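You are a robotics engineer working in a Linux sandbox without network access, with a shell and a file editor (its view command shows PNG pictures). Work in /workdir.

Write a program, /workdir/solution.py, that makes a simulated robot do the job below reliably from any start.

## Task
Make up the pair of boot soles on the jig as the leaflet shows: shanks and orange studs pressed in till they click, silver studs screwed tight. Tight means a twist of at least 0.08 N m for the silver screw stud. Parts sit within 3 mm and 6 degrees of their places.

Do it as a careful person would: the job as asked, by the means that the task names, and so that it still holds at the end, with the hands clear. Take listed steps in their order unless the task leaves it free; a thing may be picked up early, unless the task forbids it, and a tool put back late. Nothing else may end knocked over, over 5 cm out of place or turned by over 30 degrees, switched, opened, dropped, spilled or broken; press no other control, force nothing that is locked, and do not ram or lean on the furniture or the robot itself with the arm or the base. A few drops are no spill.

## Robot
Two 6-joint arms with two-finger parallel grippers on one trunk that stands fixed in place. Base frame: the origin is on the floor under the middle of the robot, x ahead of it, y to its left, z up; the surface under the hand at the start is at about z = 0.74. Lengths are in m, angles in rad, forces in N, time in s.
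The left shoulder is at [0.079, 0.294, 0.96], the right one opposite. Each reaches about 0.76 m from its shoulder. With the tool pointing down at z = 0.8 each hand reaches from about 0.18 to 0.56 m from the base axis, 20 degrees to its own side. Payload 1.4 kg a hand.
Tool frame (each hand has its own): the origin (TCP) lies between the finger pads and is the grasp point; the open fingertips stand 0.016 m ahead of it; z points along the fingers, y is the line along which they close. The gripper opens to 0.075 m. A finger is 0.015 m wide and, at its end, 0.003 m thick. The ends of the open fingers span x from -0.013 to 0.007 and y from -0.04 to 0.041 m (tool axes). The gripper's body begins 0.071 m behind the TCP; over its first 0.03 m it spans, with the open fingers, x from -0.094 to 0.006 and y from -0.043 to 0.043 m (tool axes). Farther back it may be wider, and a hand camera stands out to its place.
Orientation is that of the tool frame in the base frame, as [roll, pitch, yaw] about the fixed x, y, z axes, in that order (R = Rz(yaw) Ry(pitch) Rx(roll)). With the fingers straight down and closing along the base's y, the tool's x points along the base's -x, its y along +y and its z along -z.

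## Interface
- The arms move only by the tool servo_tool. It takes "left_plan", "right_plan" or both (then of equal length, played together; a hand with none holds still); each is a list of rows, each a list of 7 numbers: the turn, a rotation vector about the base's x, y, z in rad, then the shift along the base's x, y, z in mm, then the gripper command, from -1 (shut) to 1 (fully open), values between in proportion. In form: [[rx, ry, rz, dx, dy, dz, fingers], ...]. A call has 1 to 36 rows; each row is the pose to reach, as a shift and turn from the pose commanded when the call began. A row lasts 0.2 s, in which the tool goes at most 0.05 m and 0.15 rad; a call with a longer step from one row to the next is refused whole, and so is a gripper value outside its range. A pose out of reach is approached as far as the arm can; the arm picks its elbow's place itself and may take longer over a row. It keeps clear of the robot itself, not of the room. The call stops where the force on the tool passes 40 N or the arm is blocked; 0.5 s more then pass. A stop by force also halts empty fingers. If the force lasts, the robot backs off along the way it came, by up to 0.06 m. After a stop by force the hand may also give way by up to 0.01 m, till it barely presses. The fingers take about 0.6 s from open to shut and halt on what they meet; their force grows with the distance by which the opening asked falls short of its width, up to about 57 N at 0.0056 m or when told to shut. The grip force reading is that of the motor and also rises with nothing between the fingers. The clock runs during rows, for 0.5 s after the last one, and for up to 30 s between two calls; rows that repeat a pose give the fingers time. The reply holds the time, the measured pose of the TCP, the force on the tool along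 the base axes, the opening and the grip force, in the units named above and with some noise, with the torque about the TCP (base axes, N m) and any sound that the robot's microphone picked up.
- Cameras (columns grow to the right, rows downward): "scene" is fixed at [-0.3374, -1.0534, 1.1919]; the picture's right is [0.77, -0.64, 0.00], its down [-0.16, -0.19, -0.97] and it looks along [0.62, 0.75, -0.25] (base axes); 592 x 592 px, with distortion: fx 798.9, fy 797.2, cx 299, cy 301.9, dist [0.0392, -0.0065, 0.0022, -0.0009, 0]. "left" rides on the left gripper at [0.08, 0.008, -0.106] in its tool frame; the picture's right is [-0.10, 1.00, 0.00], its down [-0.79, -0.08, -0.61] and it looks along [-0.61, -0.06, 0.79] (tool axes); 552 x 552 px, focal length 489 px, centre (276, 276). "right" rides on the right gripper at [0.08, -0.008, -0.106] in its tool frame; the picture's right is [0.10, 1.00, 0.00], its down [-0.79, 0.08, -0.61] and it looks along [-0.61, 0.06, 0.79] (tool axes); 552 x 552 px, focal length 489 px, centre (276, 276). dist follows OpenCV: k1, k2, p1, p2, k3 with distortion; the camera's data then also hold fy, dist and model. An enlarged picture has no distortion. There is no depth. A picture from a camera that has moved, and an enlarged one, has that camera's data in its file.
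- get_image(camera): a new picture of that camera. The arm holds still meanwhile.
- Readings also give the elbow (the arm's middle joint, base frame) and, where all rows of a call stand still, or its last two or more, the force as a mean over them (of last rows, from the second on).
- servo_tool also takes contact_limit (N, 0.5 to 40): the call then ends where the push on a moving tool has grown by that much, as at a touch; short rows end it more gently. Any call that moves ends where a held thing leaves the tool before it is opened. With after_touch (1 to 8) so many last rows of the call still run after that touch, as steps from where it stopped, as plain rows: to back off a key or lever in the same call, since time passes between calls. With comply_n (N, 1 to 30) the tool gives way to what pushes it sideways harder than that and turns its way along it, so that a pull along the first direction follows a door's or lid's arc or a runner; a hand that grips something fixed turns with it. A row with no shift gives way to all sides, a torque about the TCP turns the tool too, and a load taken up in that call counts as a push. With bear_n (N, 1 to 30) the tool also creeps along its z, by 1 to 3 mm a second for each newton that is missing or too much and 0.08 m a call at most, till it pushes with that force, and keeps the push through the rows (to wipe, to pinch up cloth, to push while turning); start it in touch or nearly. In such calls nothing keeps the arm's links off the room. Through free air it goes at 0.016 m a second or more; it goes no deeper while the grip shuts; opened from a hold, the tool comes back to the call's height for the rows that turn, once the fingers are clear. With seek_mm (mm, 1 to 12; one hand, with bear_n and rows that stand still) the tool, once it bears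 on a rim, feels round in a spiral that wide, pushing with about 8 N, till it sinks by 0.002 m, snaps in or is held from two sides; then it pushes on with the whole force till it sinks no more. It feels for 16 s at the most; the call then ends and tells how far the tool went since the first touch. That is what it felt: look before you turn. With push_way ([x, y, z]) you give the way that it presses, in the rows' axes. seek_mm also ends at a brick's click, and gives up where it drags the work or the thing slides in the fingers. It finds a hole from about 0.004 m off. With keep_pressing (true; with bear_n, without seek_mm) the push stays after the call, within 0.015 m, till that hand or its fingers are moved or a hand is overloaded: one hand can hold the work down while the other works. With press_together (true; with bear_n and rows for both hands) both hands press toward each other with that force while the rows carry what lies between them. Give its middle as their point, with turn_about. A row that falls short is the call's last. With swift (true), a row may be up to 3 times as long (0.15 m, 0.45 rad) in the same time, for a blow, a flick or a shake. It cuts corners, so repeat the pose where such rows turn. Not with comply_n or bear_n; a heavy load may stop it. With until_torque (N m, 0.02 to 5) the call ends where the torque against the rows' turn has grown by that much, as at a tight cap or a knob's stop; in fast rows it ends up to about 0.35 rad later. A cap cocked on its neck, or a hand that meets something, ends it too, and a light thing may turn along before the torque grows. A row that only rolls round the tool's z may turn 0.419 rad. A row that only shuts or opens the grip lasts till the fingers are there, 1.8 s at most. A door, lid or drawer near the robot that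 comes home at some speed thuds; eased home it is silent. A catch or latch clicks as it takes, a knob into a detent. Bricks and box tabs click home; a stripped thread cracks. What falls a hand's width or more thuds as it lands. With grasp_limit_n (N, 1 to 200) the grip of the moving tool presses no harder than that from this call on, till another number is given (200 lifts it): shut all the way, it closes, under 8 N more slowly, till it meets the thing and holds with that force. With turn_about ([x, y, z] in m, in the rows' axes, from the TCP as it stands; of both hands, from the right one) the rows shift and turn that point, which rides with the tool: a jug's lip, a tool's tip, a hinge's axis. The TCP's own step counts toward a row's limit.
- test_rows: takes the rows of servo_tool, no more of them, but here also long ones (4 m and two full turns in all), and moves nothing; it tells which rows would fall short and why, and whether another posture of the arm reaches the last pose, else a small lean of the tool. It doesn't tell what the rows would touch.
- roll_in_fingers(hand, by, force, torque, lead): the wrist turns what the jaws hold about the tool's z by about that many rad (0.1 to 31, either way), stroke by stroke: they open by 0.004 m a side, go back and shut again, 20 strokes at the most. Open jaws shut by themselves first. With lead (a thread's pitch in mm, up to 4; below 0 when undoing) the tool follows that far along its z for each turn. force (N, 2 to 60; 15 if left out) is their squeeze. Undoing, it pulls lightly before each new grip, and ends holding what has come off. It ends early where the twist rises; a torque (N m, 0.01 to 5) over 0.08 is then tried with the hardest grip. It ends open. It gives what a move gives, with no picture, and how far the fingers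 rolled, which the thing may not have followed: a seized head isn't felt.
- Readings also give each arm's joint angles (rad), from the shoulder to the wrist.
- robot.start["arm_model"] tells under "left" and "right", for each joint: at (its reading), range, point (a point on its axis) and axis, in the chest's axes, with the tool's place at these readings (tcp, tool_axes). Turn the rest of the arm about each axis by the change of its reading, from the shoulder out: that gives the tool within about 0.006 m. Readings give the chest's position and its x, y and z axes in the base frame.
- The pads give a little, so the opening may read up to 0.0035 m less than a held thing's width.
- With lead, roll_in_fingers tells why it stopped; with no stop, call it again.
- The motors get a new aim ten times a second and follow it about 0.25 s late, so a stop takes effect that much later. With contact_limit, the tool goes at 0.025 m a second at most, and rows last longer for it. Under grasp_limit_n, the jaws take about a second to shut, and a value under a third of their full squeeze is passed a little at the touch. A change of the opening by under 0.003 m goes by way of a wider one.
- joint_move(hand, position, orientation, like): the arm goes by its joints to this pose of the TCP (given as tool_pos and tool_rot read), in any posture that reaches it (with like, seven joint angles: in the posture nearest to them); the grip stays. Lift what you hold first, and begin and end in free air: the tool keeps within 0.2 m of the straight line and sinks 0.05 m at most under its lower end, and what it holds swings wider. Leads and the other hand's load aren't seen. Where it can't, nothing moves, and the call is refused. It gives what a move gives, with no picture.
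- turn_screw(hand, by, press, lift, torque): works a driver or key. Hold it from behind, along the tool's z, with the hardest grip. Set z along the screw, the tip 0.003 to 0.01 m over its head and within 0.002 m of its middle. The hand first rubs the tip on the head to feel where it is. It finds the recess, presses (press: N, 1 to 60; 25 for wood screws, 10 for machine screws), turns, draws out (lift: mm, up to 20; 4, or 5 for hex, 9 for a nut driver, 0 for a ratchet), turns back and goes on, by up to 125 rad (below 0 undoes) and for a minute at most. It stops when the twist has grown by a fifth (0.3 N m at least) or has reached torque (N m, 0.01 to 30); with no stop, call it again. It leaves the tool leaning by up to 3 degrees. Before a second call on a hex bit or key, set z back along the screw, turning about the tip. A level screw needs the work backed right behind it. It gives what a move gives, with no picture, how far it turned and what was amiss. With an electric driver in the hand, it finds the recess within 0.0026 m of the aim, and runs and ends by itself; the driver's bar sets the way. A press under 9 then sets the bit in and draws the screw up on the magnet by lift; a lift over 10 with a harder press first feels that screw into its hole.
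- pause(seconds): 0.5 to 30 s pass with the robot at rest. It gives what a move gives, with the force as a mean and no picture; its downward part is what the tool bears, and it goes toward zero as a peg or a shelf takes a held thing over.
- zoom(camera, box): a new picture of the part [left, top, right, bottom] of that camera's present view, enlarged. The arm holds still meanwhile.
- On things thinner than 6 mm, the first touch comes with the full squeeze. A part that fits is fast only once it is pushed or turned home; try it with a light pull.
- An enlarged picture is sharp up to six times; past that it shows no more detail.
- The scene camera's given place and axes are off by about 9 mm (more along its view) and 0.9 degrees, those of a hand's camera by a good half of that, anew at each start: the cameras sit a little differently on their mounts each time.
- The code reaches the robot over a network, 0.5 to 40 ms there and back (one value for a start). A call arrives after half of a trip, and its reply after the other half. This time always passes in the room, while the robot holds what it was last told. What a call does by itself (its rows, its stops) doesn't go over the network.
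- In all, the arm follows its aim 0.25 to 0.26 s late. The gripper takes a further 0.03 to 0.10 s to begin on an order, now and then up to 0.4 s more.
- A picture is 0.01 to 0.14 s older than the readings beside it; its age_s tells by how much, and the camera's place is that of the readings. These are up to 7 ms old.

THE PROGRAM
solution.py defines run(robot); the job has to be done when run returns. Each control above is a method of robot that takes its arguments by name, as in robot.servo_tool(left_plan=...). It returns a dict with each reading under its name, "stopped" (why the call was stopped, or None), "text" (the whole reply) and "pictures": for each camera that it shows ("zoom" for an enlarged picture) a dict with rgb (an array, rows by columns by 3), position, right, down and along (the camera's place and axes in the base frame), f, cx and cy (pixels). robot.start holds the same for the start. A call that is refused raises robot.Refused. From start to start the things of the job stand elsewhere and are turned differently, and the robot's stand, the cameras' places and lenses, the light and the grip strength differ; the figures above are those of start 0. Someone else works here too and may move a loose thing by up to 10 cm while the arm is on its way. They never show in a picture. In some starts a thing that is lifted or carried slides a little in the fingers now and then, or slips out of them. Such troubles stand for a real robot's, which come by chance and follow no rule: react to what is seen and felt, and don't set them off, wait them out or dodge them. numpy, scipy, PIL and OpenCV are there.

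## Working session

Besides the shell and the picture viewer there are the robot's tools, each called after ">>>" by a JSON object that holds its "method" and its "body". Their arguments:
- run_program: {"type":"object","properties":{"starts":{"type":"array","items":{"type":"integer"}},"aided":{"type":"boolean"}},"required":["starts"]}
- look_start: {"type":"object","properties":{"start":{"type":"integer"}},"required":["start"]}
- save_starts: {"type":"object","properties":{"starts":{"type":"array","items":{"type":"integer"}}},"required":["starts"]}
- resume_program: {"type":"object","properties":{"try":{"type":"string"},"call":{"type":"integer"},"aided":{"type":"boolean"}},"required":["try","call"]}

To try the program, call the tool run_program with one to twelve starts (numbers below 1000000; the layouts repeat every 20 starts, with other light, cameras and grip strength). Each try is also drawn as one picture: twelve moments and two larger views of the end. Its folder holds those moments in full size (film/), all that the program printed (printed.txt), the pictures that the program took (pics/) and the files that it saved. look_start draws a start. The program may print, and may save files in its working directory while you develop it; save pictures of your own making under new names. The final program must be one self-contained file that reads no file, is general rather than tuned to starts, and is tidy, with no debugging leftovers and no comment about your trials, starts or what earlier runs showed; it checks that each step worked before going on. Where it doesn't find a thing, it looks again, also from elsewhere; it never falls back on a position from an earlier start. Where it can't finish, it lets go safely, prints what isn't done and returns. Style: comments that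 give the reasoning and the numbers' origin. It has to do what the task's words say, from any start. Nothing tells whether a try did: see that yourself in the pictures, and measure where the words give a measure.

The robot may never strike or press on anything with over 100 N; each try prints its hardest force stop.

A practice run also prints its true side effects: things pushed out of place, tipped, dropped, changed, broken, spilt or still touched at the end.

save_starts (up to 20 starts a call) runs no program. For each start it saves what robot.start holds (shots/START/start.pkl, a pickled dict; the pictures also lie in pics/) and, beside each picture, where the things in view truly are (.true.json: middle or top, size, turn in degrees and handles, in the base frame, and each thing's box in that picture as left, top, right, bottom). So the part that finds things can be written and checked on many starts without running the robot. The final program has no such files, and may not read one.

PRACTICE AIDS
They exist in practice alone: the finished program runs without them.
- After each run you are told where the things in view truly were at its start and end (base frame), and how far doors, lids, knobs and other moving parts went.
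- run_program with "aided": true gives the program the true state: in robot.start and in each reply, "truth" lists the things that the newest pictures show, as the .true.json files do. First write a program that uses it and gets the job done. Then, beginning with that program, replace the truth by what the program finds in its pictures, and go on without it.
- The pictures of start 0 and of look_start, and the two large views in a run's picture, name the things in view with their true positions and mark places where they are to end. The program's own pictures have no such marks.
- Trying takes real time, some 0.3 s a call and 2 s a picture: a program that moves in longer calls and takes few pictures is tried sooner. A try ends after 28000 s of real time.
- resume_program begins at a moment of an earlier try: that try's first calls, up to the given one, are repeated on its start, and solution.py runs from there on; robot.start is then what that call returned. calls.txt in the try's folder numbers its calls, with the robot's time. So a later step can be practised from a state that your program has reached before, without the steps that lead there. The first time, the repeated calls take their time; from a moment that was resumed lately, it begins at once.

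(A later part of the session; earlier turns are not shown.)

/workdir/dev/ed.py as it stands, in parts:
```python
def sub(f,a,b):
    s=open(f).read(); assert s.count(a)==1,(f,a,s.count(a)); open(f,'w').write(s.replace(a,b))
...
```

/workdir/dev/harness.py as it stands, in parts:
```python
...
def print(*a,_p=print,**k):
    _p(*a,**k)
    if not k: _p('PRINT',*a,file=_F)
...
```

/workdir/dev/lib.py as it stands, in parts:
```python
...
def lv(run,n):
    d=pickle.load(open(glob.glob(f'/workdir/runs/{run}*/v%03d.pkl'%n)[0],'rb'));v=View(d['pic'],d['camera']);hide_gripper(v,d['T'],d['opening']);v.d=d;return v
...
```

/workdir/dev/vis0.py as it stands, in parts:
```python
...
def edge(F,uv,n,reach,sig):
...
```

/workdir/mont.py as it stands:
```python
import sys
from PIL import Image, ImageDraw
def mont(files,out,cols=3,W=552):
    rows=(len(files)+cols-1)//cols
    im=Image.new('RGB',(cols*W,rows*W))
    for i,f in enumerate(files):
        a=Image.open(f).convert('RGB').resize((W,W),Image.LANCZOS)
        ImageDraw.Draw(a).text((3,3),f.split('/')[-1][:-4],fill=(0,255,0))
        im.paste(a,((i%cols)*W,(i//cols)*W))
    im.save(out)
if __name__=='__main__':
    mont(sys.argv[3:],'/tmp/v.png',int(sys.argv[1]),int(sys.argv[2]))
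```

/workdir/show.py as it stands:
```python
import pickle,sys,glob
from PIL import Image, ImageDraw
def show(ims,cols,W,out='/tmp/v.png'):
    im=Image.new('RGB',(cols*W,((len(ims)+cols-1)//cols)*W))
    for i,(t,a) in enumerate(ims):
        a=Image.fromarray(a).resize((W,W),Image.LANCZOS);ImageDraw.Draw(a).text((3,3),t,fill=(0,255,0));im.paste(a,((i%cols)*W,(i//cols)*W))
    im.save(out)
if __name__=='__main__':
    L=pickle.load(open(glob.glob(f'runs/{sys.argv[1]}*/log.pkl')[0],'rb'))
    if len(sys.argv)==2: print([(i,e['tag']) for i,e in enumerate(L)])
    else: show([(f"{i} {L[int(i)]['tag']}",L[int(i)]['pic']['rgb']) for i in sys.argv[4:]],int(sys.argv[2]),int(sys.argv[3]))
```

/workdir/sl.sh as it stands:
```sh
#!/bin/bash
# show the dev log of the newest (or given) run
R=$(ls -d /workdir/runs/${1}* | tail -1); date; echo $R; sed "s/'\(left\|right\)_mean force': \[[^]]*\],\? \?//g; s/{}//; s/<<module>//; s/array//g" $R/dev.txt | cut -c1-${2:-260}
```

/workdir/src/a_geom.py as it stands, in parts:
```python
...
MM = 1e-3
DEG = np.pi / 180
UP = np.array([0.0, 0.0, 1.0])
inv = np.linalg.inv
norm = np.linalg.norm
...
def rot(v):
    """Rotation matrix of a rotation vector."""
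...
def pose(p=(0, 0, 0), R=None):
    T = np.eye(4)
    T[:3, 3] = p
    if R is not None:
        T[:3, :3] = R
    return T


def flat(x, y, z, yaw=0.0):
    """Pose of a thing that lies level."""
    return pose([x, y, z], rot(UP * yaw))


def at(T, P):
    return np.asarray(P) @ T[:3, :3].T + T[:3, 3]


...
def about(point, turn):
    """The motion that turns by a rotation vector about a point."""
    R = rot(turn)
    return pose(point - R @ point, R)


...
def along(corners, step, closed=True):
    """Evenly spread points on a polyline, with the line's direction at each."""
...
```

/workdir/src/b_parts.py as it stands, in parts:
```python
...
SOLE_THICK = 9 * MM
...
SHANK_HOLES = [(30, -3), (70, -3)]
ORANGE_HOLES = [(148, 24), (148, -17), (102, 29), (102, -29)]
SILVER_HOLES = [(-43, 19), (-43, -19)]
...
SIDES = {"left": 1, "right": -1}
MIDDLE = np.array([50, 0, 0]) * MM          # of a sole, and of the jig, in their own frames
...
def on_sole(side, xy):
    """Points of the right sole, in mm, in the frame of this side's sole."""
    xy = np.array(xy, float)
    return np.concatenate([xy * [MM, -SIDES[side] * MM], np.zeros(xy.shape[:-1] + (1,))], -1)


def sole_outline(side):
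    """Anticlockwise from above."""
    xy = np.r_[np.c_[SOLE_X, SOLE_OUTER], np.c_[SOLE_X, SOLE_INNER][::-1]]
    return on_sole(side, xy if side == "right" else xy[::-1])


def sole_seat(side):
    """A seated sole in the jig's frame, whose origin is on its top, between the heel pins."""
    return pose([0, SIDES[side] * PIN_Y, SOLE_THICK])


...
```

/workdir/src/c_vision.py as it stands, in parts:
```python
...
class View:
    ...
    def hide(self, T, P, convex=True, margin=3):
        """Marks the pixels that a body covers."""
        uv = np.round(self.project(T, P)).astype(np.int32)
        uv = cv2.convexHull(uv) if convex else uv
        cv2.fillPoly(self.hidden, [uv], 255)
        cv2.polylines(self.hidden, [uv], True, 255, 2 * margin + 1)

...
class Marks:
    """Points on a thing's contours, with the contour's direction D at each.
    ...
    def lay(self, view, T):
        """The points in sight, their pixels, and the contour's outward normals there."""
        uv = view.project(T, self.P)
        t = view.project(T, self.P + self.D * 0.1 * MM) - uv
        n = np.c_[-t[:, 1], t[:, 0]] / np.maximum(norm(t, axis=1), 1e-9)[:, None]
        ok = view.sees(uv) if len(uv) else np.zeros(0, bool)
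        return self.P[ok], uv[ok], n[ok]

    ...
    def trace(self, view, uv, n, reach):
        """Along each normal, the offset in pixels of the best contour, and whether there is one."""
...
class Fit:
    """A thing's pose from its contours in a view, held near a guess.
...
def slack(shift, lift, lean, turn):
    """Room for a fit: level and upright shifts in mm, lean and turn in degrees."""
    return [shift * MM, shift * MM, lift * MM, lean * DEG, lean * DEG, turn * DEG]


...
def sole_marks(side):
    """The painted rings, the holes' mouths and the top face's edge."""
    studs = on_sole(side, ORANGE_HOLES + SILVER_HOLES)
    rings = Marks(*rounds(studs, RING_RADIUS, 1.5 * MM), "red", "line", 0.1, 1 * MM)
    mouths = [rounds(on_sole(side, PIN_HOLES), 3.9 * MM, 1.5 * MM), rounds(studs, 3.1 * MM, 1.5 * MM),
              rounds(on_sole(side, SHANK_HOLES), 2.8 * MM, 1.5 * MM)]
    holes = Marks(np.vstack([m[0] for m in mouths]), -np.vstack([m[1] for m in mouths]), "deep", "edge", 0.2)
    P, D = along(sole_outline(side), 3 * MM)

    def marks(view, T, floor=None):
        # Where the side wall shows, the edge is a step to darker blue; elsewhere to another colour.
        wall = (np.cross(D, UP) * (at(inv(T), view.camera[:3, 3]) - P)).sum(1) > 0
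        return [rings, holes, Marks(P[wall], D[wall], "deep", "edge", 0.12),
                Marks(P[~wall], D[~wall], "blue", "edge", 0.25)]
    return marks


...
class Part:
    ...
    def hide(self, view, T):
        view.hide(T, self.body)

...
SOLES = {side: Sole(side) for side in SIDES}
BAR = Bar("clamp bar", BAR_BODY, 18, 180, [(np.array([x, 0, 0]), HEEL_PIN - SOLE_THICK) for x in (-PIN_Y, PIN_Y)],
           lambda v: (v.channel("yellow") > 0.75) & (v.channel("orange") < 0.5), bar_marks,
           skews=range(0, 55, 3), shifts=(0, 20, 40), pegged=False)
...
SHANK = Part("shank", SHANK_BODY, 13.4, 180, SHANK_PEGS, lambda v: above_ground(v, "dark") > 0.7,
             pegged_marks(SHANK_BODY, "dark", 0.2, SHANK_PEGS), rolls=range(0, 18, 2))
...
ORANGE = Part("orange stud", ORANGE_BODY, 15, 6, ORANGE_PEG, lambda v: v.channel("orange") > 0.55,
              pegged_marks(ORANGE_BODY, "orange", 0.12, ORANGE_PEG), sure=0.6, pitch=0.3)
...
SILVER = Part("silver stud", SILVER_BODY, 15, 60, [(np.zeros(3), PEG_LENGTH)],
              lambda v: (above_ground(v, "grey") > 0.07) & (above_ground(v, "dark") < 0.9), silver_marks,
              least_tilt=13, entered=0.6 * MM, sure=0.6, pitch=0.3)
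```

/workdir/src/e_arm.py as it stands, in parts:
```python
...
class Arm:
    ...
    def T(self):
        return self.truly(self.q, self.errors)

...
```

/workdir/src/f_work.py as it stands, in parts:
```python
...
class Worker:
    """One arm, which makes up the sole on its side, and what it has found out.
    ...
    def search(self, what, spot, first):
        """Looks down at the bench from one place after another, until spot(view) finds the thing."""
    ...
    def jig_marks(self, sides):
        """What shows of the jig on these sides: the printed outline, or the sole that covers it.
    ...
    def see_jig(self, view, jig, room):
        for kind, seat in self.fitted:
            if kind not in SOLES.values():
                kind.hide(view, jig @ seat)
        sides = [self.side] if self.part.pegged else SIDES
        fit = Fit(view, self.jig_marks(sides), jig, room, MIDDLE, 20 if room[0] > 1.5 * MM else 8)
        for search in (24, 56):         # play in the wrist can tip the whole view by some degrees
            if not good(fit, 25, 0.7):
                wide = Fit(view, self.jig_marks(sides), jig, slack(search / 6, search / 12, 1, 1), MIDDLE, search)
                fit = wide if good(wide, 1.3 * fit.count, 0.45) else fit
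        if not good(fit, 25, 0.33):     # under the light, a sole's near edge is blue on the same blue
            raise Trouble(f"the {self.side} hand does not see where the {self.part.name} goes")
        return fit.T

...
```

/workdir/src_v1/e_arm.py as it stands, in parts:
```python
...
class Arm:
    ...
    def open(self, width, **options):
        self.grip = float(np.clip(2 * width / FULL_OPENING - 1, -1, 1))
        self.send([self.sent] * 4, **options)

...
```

View /tmp/v.png

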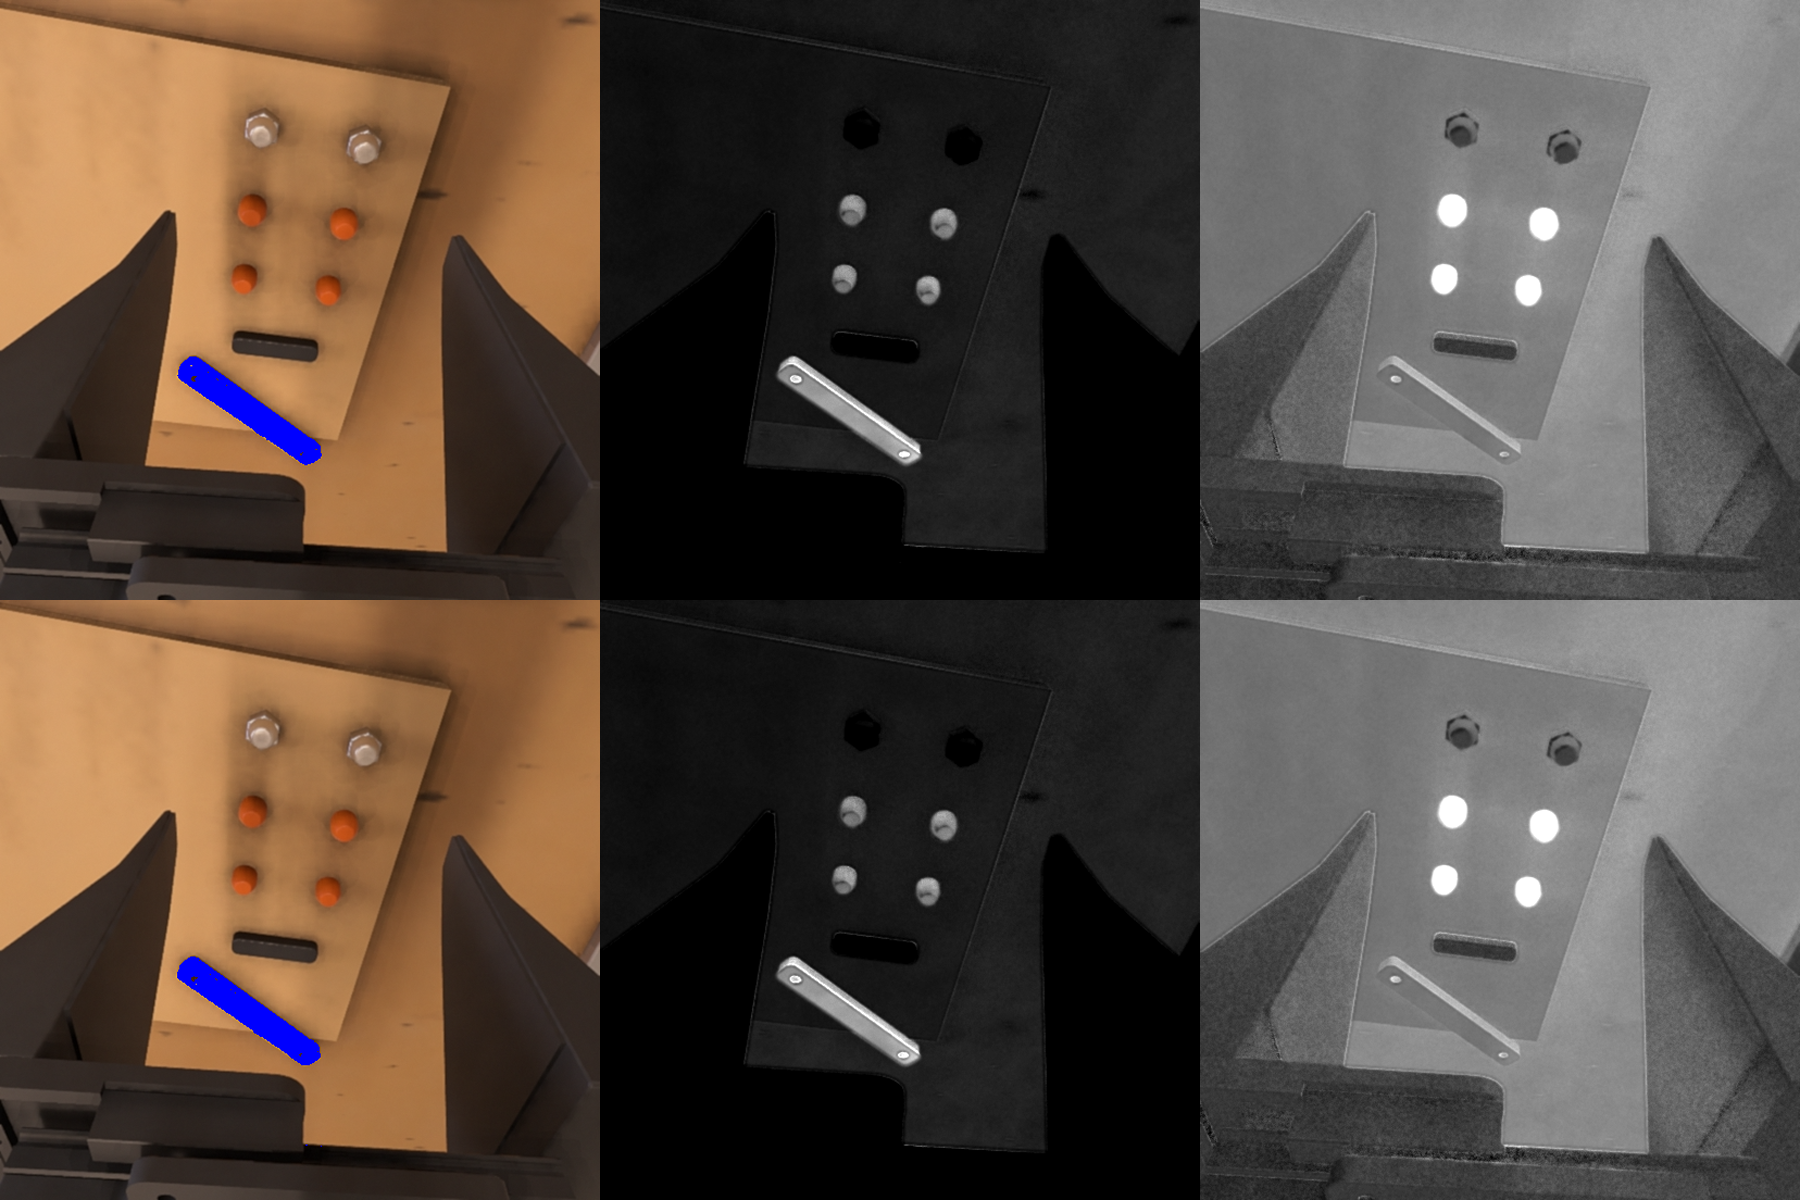

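```bash
cd /workdir && ./sl.sh 032_start66 270 | awk '/===== 15/{f=1} f' | head -90
```

```text
===== 15 right silver stud 13:04:47
#462 t=799.0  right go<take<once  (4, ([-0.3, -0.1, 22.0])) -> [466.9 -29.0 796.0] F [-2.6, -1.5, -0.8] M [0.0, -0.06, 0.02] w 0.0271 0.0   1.6s
#463 t=805.0  right go<take<once  (27, ([-25.6, -311.4, -8.4])) -> [441.3 -340.8 796.1] F [-0.8, -0.6, -0.5] M [0.06, 0.03, 0.01] w 0.033 0.1   7.4s
#464 pic 152 right ['see_loose', 'take'] 1.4s
   fit see_loose share 0.84 n 110 x [-0.3 -0.8 0.2 0.1 -0.1 -0.3 -0.3 0.4 0.1 0.1] doubt [0.7 0.1 0.7 0.3 0.3 1.1] T [461.7 -334.6 752.7] [0.1 -0.1 2.0]
#465 t=807.5  right land<take<once  (9, ([7.7, 5.8, -23.4])) -> [447.7 -334.7 771.2] F [-0.6, 0.5, 0.2] M [0.03, 0.07, -0.01] w 0.033 0.1   2.9s
   LAND lead [1.5 0.6 -2.3] [-0.4 -0.2 0.2] off [-1.3 0.2 -1.5] [0.1 0.2 0.1]
#466 pic 153 right ['see_loose', 'take'] 1.6s
   fit see_loose share 0.86 n 119 x [-0.2 -0.4 -0.1 0.1 -0.0 0.4 -0.2 0.2 0.1 0.0] doubt [0.6 0.1 0.5 0.3 0.3 1.1] T [461.5 -334.9 752.6] [0.1 -0.1 2.5]
#467 t=808.7  right press<take<once  (3, ([-3.7, 0.9, -4.4])) -> [446.8 -334.1 768.1] F [-1.0, -0.3, 1.2] M [0.01, -0.03, 0.03] w 0.033 0.7   1.9s
   PRESS (2,)  moved [-1.0 0.5 -3.2] [-0.1 0.4 -0.4]
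#468 pic 154 right ['see_loose', 'take'] 1.7s
   fit see_loose share 0.87 n 120 x [0.6 0.4 0.0 0.1 -0.1 -0.1 -0.2 0.2 0.2 -0.0] doubt [0.2 0.1 0.2 0.3 0.3 1.0] T [462.1 -334.5 751.8] [0.2 -0.2 2.4]
#469 t=811.4  right land<settle<take  (10, ([4.7, -1.4, 3.0])) -> [449.4 -335.2 770.6] F [-0.7, 0.0, 0.4] M [0.0, 0.05, 0.02] w 0.033 0.1   3.2s
   LAND lead [1.4 0.4 -2.4] [-0.2 -0.2 0.3] off [0.1 0.2 0.3] [-0.3 0.0 -0.2]
#470 t=812.8  right jaws<take<once  (3, ([0.0, 0.0, 0.0])) -> [449.6 -335.3 770.5] F [-1.4, 0.2, 0.0] M [0.02, 0.0, 0.03] w 0.0139 58.2   1.9s
#471 t=820.0  right go<enter<once  (33, ([13.9, 260.4, 31.4])) -> [464.3 -77.8 802.0] F [-1.0, -1.9, -0.3] M [0.0, 0.01, -0.02] w 0.0139 58.2   10.4s
#472 pic 155 right ['see_work', 'enter'] 1.5s
   fit measure share 0.84 n 54 x [-0.3 -0.0 0.6 -0.0 0.0 -0.0 0.1 0.0 0.0 0.1] doubt [0.6 0.2 0.6 0.4 0.3 0.4] T [471.9 -66.1 781.6] [-0.4 0.3 120.1]
   fit see_jig share 0.62 n 61 x [0.9 -0.7 -0.8 0.0 0.3 -0.4 0.0 0.3 0.1 -0.1] doubt [0.7 1.1 0.9 0.6 0.5 0.5] T [517.4 19.3 750.2] [0.1 0.1 -0.0]
   fit see_jig share 0.62 n 61 x [1.0 -0.9 -0.7 -0.0 0.2 -0.4 0.0 0.3 0.1 -0.1] doubt [0.8 1.1 0.9 0.6 0.5 0.5] T [517.5 19.2 750.3] [0.0 0.0 -0.1]
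   fit see_jig share 0.62 n 61 x [0.9 -0.8 -0.7 -0.0 0.3 -0.4 0.0 0.3 0.1 -0.0] doubt [0.9 1.2 1.1 0.6 0.5 0.5] T [517.5 19.3 750.2] [0.0 0.1 -0.0]
#473 t=822.6  right land<feel<enter  (9, ([2.2, 7.2, -12.9])) -> [467.0 -69.4 789.5] F [3.3, 2.4, -0.5] M [-0.01, 0.01, 0.02] w 0.0139 57.7   4.2s
   LAND lead [1.3 2.1 -2.7] [0.3 0.0 0.5] off [1.0 0.9 0.5] [0.1 -0.1 0.2]
#474 t=823.7  right press<feel<enter  (3, ([-3.0, -1.6, -6.3])) -> [466.4 -68.8 787.4] F [0.8, -0.1, 1.9] M [-0.02, 0.0, 0.03] w 0.0139 57.9   4.9s
   PRESS (2,)  moved [-0.2 0.8 -2.1] [-0.2 0.1 0.0]
#475 pic 156 right ['see_work', 'feel'] 1.6s
   fit measure share 0.82 n 53 x [-0.6 -0.1 0.6 0.0 -0.1 -0.0 -0.0 0.2 0.0 0.1] doubt [0.6 0.2 0.6 0.4 0.3 0.4] T [474.0 -57.1 767.1] [0.1 -0.0 120.7]
   fit see_jig share 0.49 n 37 x [-0.4 -0.1 0.3 -0.0 -0.1 -0.1 0.0 0.0 0.1 -0.0] doubt [1.0 1.4 0.9 0.6 0.3 0.4] T [517.0 19.3 750.4] [0.1 -0.1 -0.1]
   fit see_jig share 0.49 n 37 x [-0.4 -0.1 0.3 -0.0 -0.1 -0.1 0.0 0.0 0.1 -0.0] doubt [1.1 1.5 0.9 0.7 0.3 0.4] T [517.0 19.4 750.4] [0.1 -0.1 -0.1]
   fit see_jig share 0.51 n 50 x [5.5 -10.1 8.2 0.7 -0.0 -0.3 0.0 -0.2 0.0 0.3] doubt [0.8 1.0 0.8 0.6 0.4 0.3] T [522.9 9.5 758.4] [0.8 0.0 -0.3]
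   MISS silver stud [[-1.8, 8.7, 0.1]] lean [-0.7 0.0 0.5] held [1.7 0.0 20.4] tilt 13.2
#476 t=826.5  right land<enter<once  (10, ([5.1, 1.5, 6.7])) -> [468.7 -69.2 789.8] F [-1.7, -1.3, 1.1] M [-0.03, 0.0, 0.04] w 0.0139 58.0   6.8s
   LAND lead [1.1 1.7 -2.8] [0.3 0.0 0.4] off [0.3 0.8 0.2] [0.0 -0.0 0.3]
#477 pic 157 right ['see_work', 'enter'] 1.6s
   fit measure share 0.63 n 41 x [0.8 0.1 -1.4 -0.0 0.0 0.0 -0.1 -0.1 0.0 -0.3] doubt [0.7 0.2 0.6 0.4 0.3 0.4] T [479.4 -61.5 774.1] [0.5 -0.8 120.4]
   fit see_jig share 0.54 n 49 x [0.6 -0.7 0.0 0.1 -0.0 -0.0 0.0 -0.2 0.2 0.4] doubt [0.4 0.4 0.3 0.2 0.2 0.2] T [523.5 8.9 758.4] [0.8 0.0 -0.4]
   fit see_jig share 0.54 n 50 x [0.1 -0.5 0.8 0.7 -0.5 -0.3 -0.0 -0.2 -0.1 0.2] doubt [0.7 0.9 0.7 0.6 0.4 0.3] T [523.0 9.3 758.7] [1.5 -0.5 -0.7]
   fit see_jig share 0.43 n 44 x [2.6 -0.7 0.2 0.4 -0.3 -0.6 0.0 0.0 0.2 -0.0] doubt [0.9 1.1 0.8 0.7 0.5 0.3] T [525.5 9.4 758.3] [1.2 -0.3 -1.0]
#478 t=829.2  right land<enter<once  (10, ([0.5, -0.9, 0.2])) -> [470.5 -70.0 791.2] F [-0.4, -0.3, 0.0] M [-0.03, -0.01, 0.02] w 0.0139 58.4   4.8s
   LAND lead [0.4 1.8 -3.7] [0.3 0.3 0.2] off [1.3 -0.3 1.4] [0.1 -0.4 0.3]
#479 pic 158 right ['see_work', 'enter'] 1.4s
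   fit measure share 0.54 n 34 x [0.7 -0.1 -0.9 0.0 0.0 -0.0 -0.0 -0.2 0.0 -0.1] doubt [0.7 0.2 0.6 0.4 0.3 0.4] T [481.7 -62.5 775.8] [0.2 -1.2 120.4]
   fit measure share 0.85 n 53 x [5.4 0.6 -4.9 0.0 -0.0 -0.0 -0.1 0.1 0.0 0.0] doubt [0.8 0.2 0.8 0.4 0.3 0.4] T [478.8 -58.7 772.0] [0.3 -1.2 120.4]
   fit measure share 0.84 n 53 x [0.4 0.1 -0.3 -0.0 -0.0 -0.0 -0.1 0.1 0.0 0.0] doubt [0.8 0.2 0.7 0.4 0.3 0.4] T [478.5 -58.4 771.7] [0.3 -1.2 120.3]
   fit see_jig share 0.57 n 51 x [-0.3 0.3 0.1 0.0 0.0 0.0 0.0 -0.2 0.1 0.4] doubt [0.4 0.4 0.3 0.2 0.2 0.2] T [523.2 9.2 758.5] [0.8 0.0 -0.4]
   fit see_jig share 0.50 n 48 x [0.5 0.5 0.6 0.5 -0.6 -0.4 0.0 -0.0 0.2 0.0] doubt [0.8 1.0 0.8 0.7 0.5 0.3] T [524.0 9.8 758.5] [1.4 -0.5 -0.8]
   fit see_jig share 0.49 n 48 x [0.6 0.6 0.6 0.7 -0.6 -0.5 -0.0 0.1 0.2 0.0] doubt [0.9 1.1 0.8 0.7 0.5 0.3] T [524.2 10.0 758.4] [1.5 -0.6 -0.9]
#480 t=831.9  right land<enter<once  (9, ([-0.8, -0.2, -1.1])) -> [469.3 -70.4 788.8] F [-1.7, -0.1, 0.0] M [0.0, 0.0, 0.01] w 0.0139 58.0   3.8s
   LAND lead [0.3 2.0 -3.2] [0.2 0.3 0.4] off [0.1 -0.2 -0.8] [0.1 -0.1 -0.3]
#481 pic 159 right ['see_work', 'enter'] 2.2s
   fit measure share 0.63 n 41 x [0.9 0.2 -1.5 0.0 0.0 0.0 -0.1 -0.0 0.0 -0.3] doubt [0.7 0.2 0.6 0.4 0.3 0.4] T [480.0 -62.7 773.2] [0.5 -1.0 119.8]
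   fit see_jig share 0.59 n 47 x [-0.1 -0.1 0.1 0.0 -0.0 -0.1 -0.0 0.0 0.3 0.3] doubt [0.4 0.4 0.3 0.2 0.2 0.2] T [523.2 9.2 758.6] [0.9 0.0 -0.5]
   fit see_jig share 0.61 n 49 x [-0.5 -0.1 1.1 0.6 -0.6 -0.4 -0.0 0.0 0.1 0.1] doubt [0.7 1.0 0.8 0.6 0.4 0.3] T [522.7 9.4 759.1] [1.4 -0.5 -0.7]
   fit see_jig share 0.61 n 48 x [-0.5 -1.2 1.8 0.1 -0.8 -0.5 0.0 0.0 0.0 0.1] doubt [0.8 1.1 0.8 0.7 0.4 0.3] T [522.7 8.4 759.6] [0.9 -0.8 -0.9]
#482 t=834.8  right press<enter<once  (11, ([-3.2, -1.5, -6.4])) -> [469.5 -68.9 787.1] F [0.2, 0.7, 2.2] M [0.02, 0.02, 0.02] w 0.0139 57.6   13.0s
   PRESS (2,) {'stir': 1.5} moved [0.9 1.2 -1.7] [0.3 0.1 0.1]
#483 pic 160 right ['see_work', 'enter'] 1.6s
   fit see_jig share 0.58 n 47 x [-0.2 -0.1 0.0 0.0 -0.0 0.1 0.0 -0.1 0.1 0.2] doubt [0.4 0.4 0.3 0.2 0.2 0.2] T [523.0 9.1 758.6] [0.9 -0.0 -0.5]
   fit see_jig share 0.48 n 42 x [-0.5 -0.4 0.7 0.1 -0.4 -0.2 0.0 0.0 0.1 0.1] doubt [1.0 1.3 0.8 0.9 0.6 0.4] T [522.7 9.0 758.9] [1.0 -0.4 -0.7]
   fit see_jig share 0.49 n 42 x [-0.6 -0.6 0.9 0.1 -0.5 -0.2 0.0 0.0 0.0 0.0] doubt [1.1 1.4 0.9 0.9 0.6 0.4] T [522.6 8.8 759.1] [1.0 -0.4 -0.7]
   MISS silver stud [[2.0, 0.7, 6.2]] lean [0.2 0.0 -0.1] held [7.0 -0.8 12.7] tilt 14.1
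#484 t=840.8  right start_thread<once<persist {'until_torque': 0.15} (24, ([12.5, -0.9, 1.6])) -> [479.9 -66.3 786.9] F [-1.6, 0.5, 0.8] M [0.02, -0.01, -0.04] w 0.0139 58.1   25.1s
#485 t=842.0  right press<start_thread<once  (3, ([3.3, 1.9, 6.7])) -> [480.9 -66.9 788.4] F [-1.2, -0.4, 0.3] M [0.06, 0.01, 0.05] w 0.0139 58.0   2.6s
   PRESS (-2,)  moved [0.6 -1.0 1.5] [-0.3 -0.1 -0.2]
#486 t=843.1  right press<start_thread<once  (3, ([-3.3, -1.9, -6.7])) -> [480.2 -67.7 786.8] F [0.9, 0.4, 1.9] M [0.01, -0.01, 0.0] w 0.0139 57.9   3.9s
   PRESS (0,)  moved [-1.0 -0.4 -1.6] [-0.2 0.3 0.0]
#487 t=846.0  right turn_home<persist<screw_in {'swift': True} (11, ([-11.4, 2.1, -0.2])) -> [466.7 -69.4 783.7] F [-2.3, -0.3, 0.6] M [-0.03, -0.07, -0.03] w 0.0255 0.0   7.3s
#488 t=847.5  right jaws<turn_home<persist  (3, ([0.0, 0.0, 0.0])) -> [467.3 -68.8 782.8] F [-0.6, 0.3, 0.6] M [-0.04, -0.06, -0.02] w 0.0159 35.3   3.7s
#489 t=850.2  right turn_home<persist<screw_in {'until_torque': 0.15, 'swift': True} (8, ([12.3, -2.6, 1.3])) -> [479.2 -69.0 783.3] F [3.5, 1.7, 0.3] M [0.06, 0.0, 0.05] w 0.0158 35.2   8.2s
#490 t=853.2  right turn_home<persist<screw_in {'swift': True} (11, ([-11.4, 2.1, -0.2])) -> [469.6 -69.6 786.2] F [-0.9, -0.4, -0.2] M [-0.03, 0.01, 0.02] w 0.0258 0.0   9.5s
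#491 t=855.1  right jaws<turn_home<persist  (3, ([0.0, 0.0, 0.0])) -> [470.0 -69.4 787.8] F [-0.7, -1.0, 0.9] M [-0.03, -0.03, 0.0] w 0.0177 58.3   4.0s
#492 t=858.6  right turn_home<persist<screw_in {'until_torque': 0.15, 'swift': True} (8, ([10.5, -2.4, -0.5])) -> [475.4 -65.3 787.5] F [2.8, 2.5, 0.9] M [0.03, 0.02, 0.04] w 0.0176 57.4   12.1s
#493 t=861.6  right turn_home<persist<screw_in {'swift': True} (11, ([-11.4, 2.1, -0.2])) -> [467.5 -69.4 784.3] F [-1.7, -1.7, -0.7] M [0.0, -0.04, 0.0] w 0.0261 0.1   5.4s
#494 t=863.5  right jaws<turn_home<persist  (3, ([0.0, 0.0, 0.0])) -> [467.8 -68.8 784.1] F [1.6, 0.5, 1.1] M [-0.01, 0.0, -0.02] w 0.0185 58.2   4.6s
#495 t=866.2  right turn_home<persist<screw_in {'until_torque': 0.15, 'swift': True} (8, ([11.8, -2.6, 0.3])) -> [478.8 -70.9 784.2] F [-7.3, -4.0, -0.1] M [-0.03, -0.01, 0.07] w 0.0185 58.2   6.5s
#496 t=869.4  right turn_home<persist<screw_in {'swift': True} (11, ([-11.4, 2.1, -0.2])) -> [467.7 -69.7 784.2] F [-6.8, -5.3, 1.0] M [-0.01, -0.09, -0.04] w 0.0264 0.0   7.8s
#497 t=871.0  right jaws<turn_home<persist  (3, ([0.0, 0.0, 0.0])) -> [467.7 -69.9 784.3] F [-1.8, -0.8, 0.6] M [-0.04, -0.01, -0.01] w 0.0149 29.2   5.1s
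#498 t=873.6  right turn_home<persist<screw_in {'until_torque': 0.15, 'swift': True} (8, ([11.7, -2.4, 0.0])) -> [476.6 -69.6 784.4] F [-4.1, -2.1, -0.7] M [0.02, -0.03, 0.05] w 0.0149 29.6   10.2s
#499 t=876.7  right turn_home<persist<screw_in {'swift': True} (11, ([-11.4, 2.1, -0.2])) -> [468.5 -70.0 784.1] F [-0.1, 0.3, 0.0] M [0.07, 0.0, 0.06] w 0.026 0.0   8.3s
#500 t=878.0  right jaws<turn_home<persist  (3, ([0.0, 0.0, 0.0])) -> [468.1 -70.4 782.9] F [-2.0, -1.7, -0.3] M [0.01, -0.01, 0.03] w 0.0118 0.0   2.9s
PRINT Trying again: the silver stud is no longer between the fingers.
#501 t=879.5  right turn_home<persist<screw_in {'swift': True} (3, ([-0.2, -0.1, -0.5])) -> [468.5 -69.6 782.3] F [0.5, 0.0, -0.4] M [0.01, 0.0, -0.02] w 0.0259 0.1   1.9s
#502 t=880.8  right jaws<turn_home<persist  (3, ([0.0, 0.0, 0.0])) -> [467.7 -70.3 782.4] F [-0.4, 0.3, -0.2] M [0.0, -0.01, -0.04] w 0.0116 0.0   1.5s
PRINT Trying again: the silver stud is no longer between the fingers.
#503 t=882.3  right turn_home<persist<screw_in {'swift': True} (3, ([-0.2, -0.3, 0.3])) -> [467.5 -70.1 782.1] F [0.7, 0.8, -0.2] M [0.01, 0.02, 0.02] w 0.0259 0.1   1.7s
#504 t=883.6  right jaws<turn_home<persist  (3, ([0.0, 0.0, 0.0])) -> [465.9 -71.4 780.3] F [0.8, 0.0, 0.6] M [-0.01, 0.01, 0.01] w 0.0119 0.1   1.2s
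PRINT Stopped, because the silver stud is no longer between the fingers. Not done or not finished: right silver studs, left silver studs
#505 t=885.0  right jaws<let_go<withdraw  (3, ([0.0, 0.0, 0.0])) -> [466.0 -71.5 780.8] F [-0.5, -0.5, 0.0] M [0.01, -0.01, -0.02] w 0.0269 0.2   1.3s
#506 t=892.0  right go<park<withdraw  (32, ([-176.4, -288.6, 159.1])) -> [290.8 -359.2 942.9] F [0.1, -0.8, 0.5] M [0.0, -0.01, 0.04] w 0.0269 0.1   8.1s
```

```bash
cd /workdir && python3 mont.py 3 660 runs/032_start66/o15{5,6,7,8,9}.jpg runs/032_start66/o160.jpg
```

```text
(no output)
```

View /tmp/v.png

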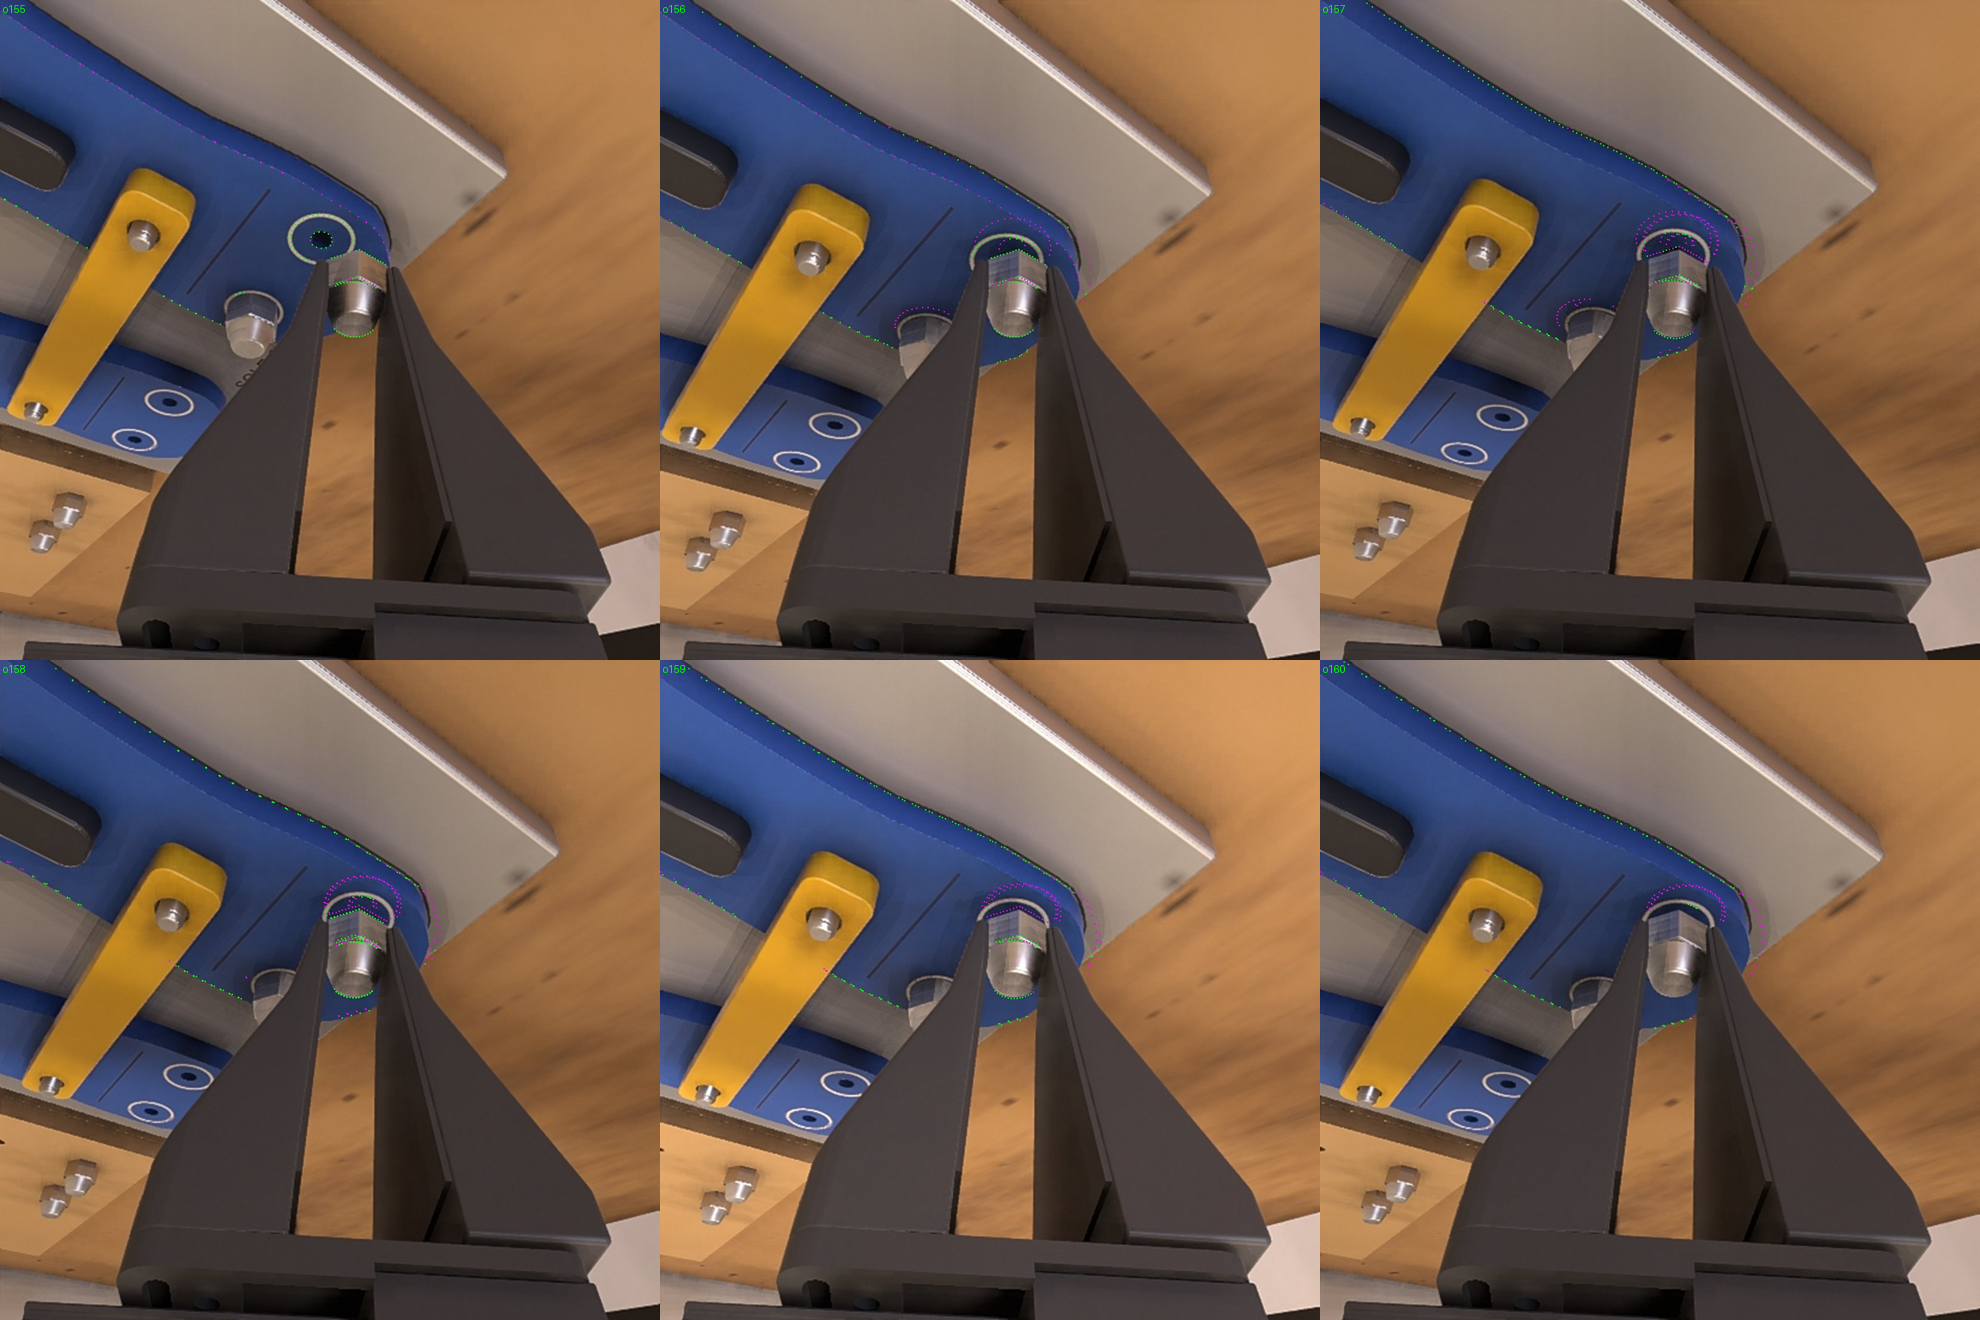

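```bash
cd /workdir && cat > dev/jigset.py <<'E'
# cases of see_jig from the dev logs: view, what is fitted, held pose, guess and result
exec(open('/workdir/dev/lib.py').read())
import re,os
def vec(s): return np.array([float(x) for x in s.split()])
FIT=re.compile(r'fit (\w+) share ([\d.]+) n (\d+) x \[([^\]]*)\] doubt \[[^\]]*\] T \[([^\]]*)\] \[([^\]]*)\]')
def seats(barside='right'):
    on=lambda s,xy: sole_seat(s)@pose(on_sole(s,xy))
    L=[(SOLES['right'],sole_seat('right')),(SOLES['left'],sole_seat('left')),(BAR,flat(0,0,SOLE_THICK,np.pi/2))]
    L+=[(SHANK,on(s,np.mean(SHANK_HOLES,0))) for s in('right','left')]
    L+=[(ORANGE,on(s,xy)) for s in('left','right') for xy in ORANGE_HOLES]
    L+=[(SILVER,on(s,xy)) for s in('right','left') for xy in SILVER_HOLES]
    return L
def cases(prefix):
    out=[]
    for d in sorted(glob.glob(f'/workdir/runs/{prefix}*')):
        k=0;cur=None;held=None
        for l in open(d+'/dev.txt'):
            if l.startswith('====='): k=int(l.split()[1]);side=l.split()[2]
            m=re.match(r'#\d+ pic (\d+) (\w+) (.*\])',l)
            if m:
                cur=dict(run=os.path.basename(d),n=int(m[1]),side=m[2],who=m[3],k=k,jig=[],held=None)
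                if 'see_work' in m[3] and os.path.exists(d+'/v%03d.pkl'%cur['n']): out.append(cur)
            m=FIT.search(l)
            if m and cur:
                f=dict(share=float(m[2]),count=int(m[3]),x=vec(m[4]),T=pose(vec(m[5])*MM,rot(vec(m[6])*DEG)))
                if m[1]=='see_jig': cur['jig'].append(f)
                if m[1]=='measure' and (cur['held'] is None or f['count']>1.3*cur['held']['count']): cur['held']=f
        last=None
    return [c for c in out if c['jig']]
def setup(c,prev=None):
    v=lv(c['run'],c['n']);L=seats();W=Worker.__new__(Worker);W.side=c['side'];W.fitted=L[:c['k']-1];W.part,W.seat=L[c['k']-1];W.sole=SOLES[W.side]
    if c['held']: H=c['held']['T']
    elif prev and prev['held']: H=v.d['T']@inv(lv(prev['run'],prev['n']).d['T'])@prev['held']['T']
    else: return None
    W.part.hide(v,H);W.H=H
    f=c['jig'][0];x=f['x'];W.guess=f['T']@inv(pose(x[:3]*MM)@about(MIDDLE,x[3:6]*DEG))
    W.ref=f['T']
    return v,W
E
cat > /tmp/t2.py <<'E'
exec(open('/workdir/dev/jigset.py').read())
C=cases('032');print(len(C))
import collections
S=collections.defaultdict(list)
for c in C: S[c['k']].append((c['jig'][0]['share'],c['jig'][0]['count']))
for k in sorted(S):
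    a=np.array(S[k]);print(k,len(a),np.percentile(a[:,0],[0,10,50]),np.percentile(a[:,1],[0,10,50]))
# residual of the foot edge under the present fits
R=collections.defaultdict(list);ims=[]
for i,c in enumerate(C):
    if c['k']<4 or i%5 or c['jig'][0]['share']<0.6: continue
    s=setup(c,C[i-1])
    if not s: continue
    v,W=s;T=W.ref@sole_seat(W.side)
    for kind,seat in W.fitted:
        if kind not in SOLES.values(): kind.hide(v,W.ref@seat)
    fit=Fit(v,W.jig_marks([W.side]),W.ref,slack(1.5,.3,.2,.5),MIDDLE,4);T=fit.T@sole_seat(W.side)
    P,D=along(sole_outline(W.side),3*MM);wall=(np.cross(D,UP)*(at(inv(T),v.camera[:3,3])-P)).sum(1)>0
    m=Marks(P[wall]-UP*SOLE_THICK,D[wall],'blue','edge',0.25);Q,uv,n=m.lay(v,T)
    if len(uv)<5: continue
    off,ok=m.trace(v,uv,n,7);R[c['k']].append((np.median(off[ok]) if ok.any() else np.nan,off[ok].std() if ok.any() else np.nan,ok.mean(),len(ok),fit.count))
for k in sorted(R): a=np.array(R[k]);print(k,len(a),np.nanmedian(a,0),np.nanstd(a[:,0]))
E
time python3 /tmp/t2.py
```

```text
1050
1 77 [0.84 0.92 0.96] [35. 47. 61.]
2 68 [0.81  0.897 0.95 ] [106.  131.7 182. ]
3 68 [0.72 0.88 0.96] [300.  337.5 380.5]
4 62 [0.79 0.83 0.88] [122.  134.1 162.5]
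5 58 [0.81  0.85  0.915] [123.  141.4 176.5]
6 60 [0.88 0.9  0.92] [198.  222.6 243.5]
7 65 [0.85 0.88 0.91] [139.  160.4 189. ]
8 56 [0.87 0.9  0.92] [140. 149. 169.]
9 63 [0.82 0.88 0.92] [ 76.   91.4 115. ]
10 58 [0.76  0.787 0.83 ] [185.  196.7 221. ]
11 52 [0.7   0.731 0.785] [112.  131.5 155. ]
12 56 [0.78  0.815 0.88 ] [111.  147.5 165.5]
13 65 [0.48  0.568 0.66 ] [45.  57.2 85. ]
14 67 [0.86  0.906 0.98 ] [ 99.  115.6 129. ]
15 64 [0.49  0.606 0.84 ] [37.  50.3 69. ]
16 55 [0.81 0.92 0.94] [105. 124. 141.]
17 56 [0.85 0.94 0.98] [ 92. 111. 124.]
4 14 [ -0.027   2.274   1.     35.    174.   ] 0.972814422686487
5 12 [ -0.273   2.402   0.968  31.    164.5  ] 1.6494303085847866
7 11 [ -5.424   1.202   0.364  13.    185.   ] 1.5451583087753933
8 9 [ -5.72    1.337   0.      8.    176.   ] 0.23359290762285395
9 12 [ -0.407   1.918   0.717  31.    112.   ] 0.23667626646624723
11 10 [  0.321   0.177   0.775  15.    154.   ] 0.3170325589374206
12 7 [ -0.407   0.512   1.     12.    164.   ] 0.41504507781221767
13 9 [-0.319  0.743  0.919 35.    87.   ] 0.2656314159177302
14 12 [  0.267   0.191   1.     14.    129.   ] 0.2409921946748112
15 12 [-0.322  0.318  1.    35.    64.5  ] 0.2572441771301626
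16 9 [ -0.307   0.242   0.942  52.    148.   ] 0.1864830183139511
17 11 [ -0.376   1.699   0.865  37.    128.   ] 0.1853069196790265
real	0m4.181s
user	0m3.543s
sys	0m0.718s
```

```bash
cd /workdir && cp -r src src_v8 && cat dev/ed.py && cat > /tmp/e1.py <<'E'
exec(open('/workdir/dev/ed.py').read())
sub(C,'''    """The painted rings, the holes' mouths and the top face's edge."""''','''    """The painted rings, the holes' mouths, the top face's edge and the foot of the side wall."""''')
sub(C,'''        # Where the side wall shows, the edge is a step to darker blue; elsewhere to another colour.
''','''        # Where the side wall shows, the top edge is a step to darker blue, which some lights
        # wipe out, and the step to another colour lies at the wall's foot.
''')
sub(C,'''                Marks(P[~wall], D[~wall], "blue", "edge", 0.25)]''','''                Marks(P - np.outer(wall, UP) * SOLE_THICK, D, "blue", "edge", 0.25)]''')
sub(F,'''        for kind, seat in self.fitted:
            if kind not in SOLES.values():
                kind.hide(view, jig @ seat)
        sides = [self.side] if self.part.pegged else SIDES
''','''        sides = [self.side] if self.part.pegged else SIDES
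        for kind, seat in self.fitted:
            if kind not in [SOLES[side] for side in sides]:
                kind.hide(view, jig @ seat)
''')
E
python3 /tmp/e1.py && cat > /tmp/t3.py <<'E'
exec(open('/workdir/dev/jigset.py').read())
import collections
C=cases('032');R=collections.defaultdict(list)
for i,c in enumerate(C):
    if c['k']<2 or i%2: continue
    if c['run'].endswith('66') and c['n']>=157: continue
    s=setup(c,C[i-1])
    if not s: continue
    v,W=s;sides=[W.side] if W.part.pegged else SIDES
    for kind,seat in W.fitted:
        if kind not in [SOLES[x] for x in sides]: kind.hide(v,W.ref@seat)
    near='feel' not in c['who'] and C[i-1]['k']==c['k']
    room=slack(1.5,.3,.2,.5) if near else slack(3,2,1,1)
    if W.part is W.sole: room=np.array([0.5 * MM, 1.5 * MM, 0.4 * MM, *[0.2 * DEG] * 3])
    fit=Fit(v,W.jig_marks(sides),W.guess,room,MIDDLE,8 if near else 20)
    a,b=(fit.T@W.seat)[:3,3],(W.ref@W.seat)[:3,3];s=b-v.camera[:3,3];s/=norm(s);d=(a-b)/MM
    acr=np.cross(s,UP);acr/=norm(acr);upv=np.cross(acr,s)
    R[c['k']].append((fit.share,fit.count,d@s,d@acr,d@upv))
    if abs(d@acr)>0.6 or abs(d@upv)>0.6: print(c['run'],c['n'],c['k'],fit.share,c['jig'][0]['share'],d@s,d@acr,d@upv)
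np.set_printoptions(precision=2)
for k in sorted(R): a=np.array(R[k]);print(k,len(a),'share',np.percentile(a[:,0],[0,10,50]),'n',np.percentile(a[:,1],[0,50]),'mean',a[:,2:].mean(0),'sd',a[:,2:].std(0))
E
time python3 /tmp/t3.py
```

```text
def sub(f,a,b):
    s=open(f).read(); assert s.count(a)==1,(f,a,s.count(a)); open(f,'w').write(s.replace(a,b))
def cut(f,a,b,new):
    s=open(f).read();i=s.index(a);j=s.index(b,i) if b else len(s);open(f,'w').write(s[:i]+new+s[j:])
A,B,C,D,E,F=['/workdir/src/'+n+'.py' for n in('a_geom','b_parts','c_vision','d_joints','e_arm','f_work')]
2 32 share [0.82 0.88 0.92] n [138. 200.] mean [-0.01  0.03  0.04] sd [0.04 0.05 0.05]
3 35 share [0.75 0.9  0.96] n [344. 421.] mean [ 0.01 -0.01 -0.  ] sd [0.04 0.03 0.03]
4 32 share [0.72 0.76 0.82] n [132. 181.] mean [-0.09  0.01 -0.05] sd [0.07 0.04 0.05]
5 27 share [0.75 0.77 0.85] n [142. 190.] mean [-0.05  0.01 -0.02] sd [0.05 0.04 0.05]
6 30 share [0.88 0.9  0.92] n [209. 246.] mean [ 0.01  0.01 -0.01] sd [0.07 0.07 0.08]
7 31 share [0.81 0.82 0.88] n [155. 189.] mean [ 0.01  0.01 -0.01] sd [0.08 0.06 0.07]
8 29 share [0.81 0.86 0.89] n [132. 168.] mean [ 0.   -0.01 -0.02] sd [0.05 0.05 0.05]
9 32 share [0.67 0.8  0.85] n [ 84.  129.5] mean [ 0.03 -0.   -0.  ] sd [0.14 0.04 0.06]
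10 30 share [0.79 0.81 0.84] n [191. 218.] mean [-0.02  0.02 -0.02] sd [0.07 0.04 0.07]
11 25 share [0.72 0.74 0.78] n [124. 158.] mean [-0.1   0.02 -0.05] sd [0.09 0.06 0.09]
12 27 share [0.78 0.81 0.88] n [145. 167.] mean [0.01 0.01 0.01] sd [0.06 0.04 0.06]
13 34 share [0.59 0.65 0.71] n [ 76. 112.] mean [0.1  0.02 0.01] sd [0.11 0.05 0.06]
14 32 share [0.86 0.91 0.99] n [107.  140.5] mean [-0.04  0.01 -0.04] sd [0.05 0.03 0.05]
15 32 share [0.69 0.84 0.89] n [ 71. 105.] mean [-0.16 -0.01  0.02] sd [0.22 0.04 0.04]
16 27 share [0.88 0.91 0.93] n [164. 182.] mean [-0.06  0.01 -0.02] sd [0.07 0.03 0.04]
17 27 share [0.85 0.88 0.93] n [125. 153.] mean [-0.02 -0.01 -0.01] sd [0.08 0.03 0.04]
real	0m15.751s
user	0m14.372s
sys	0m1.216s
```

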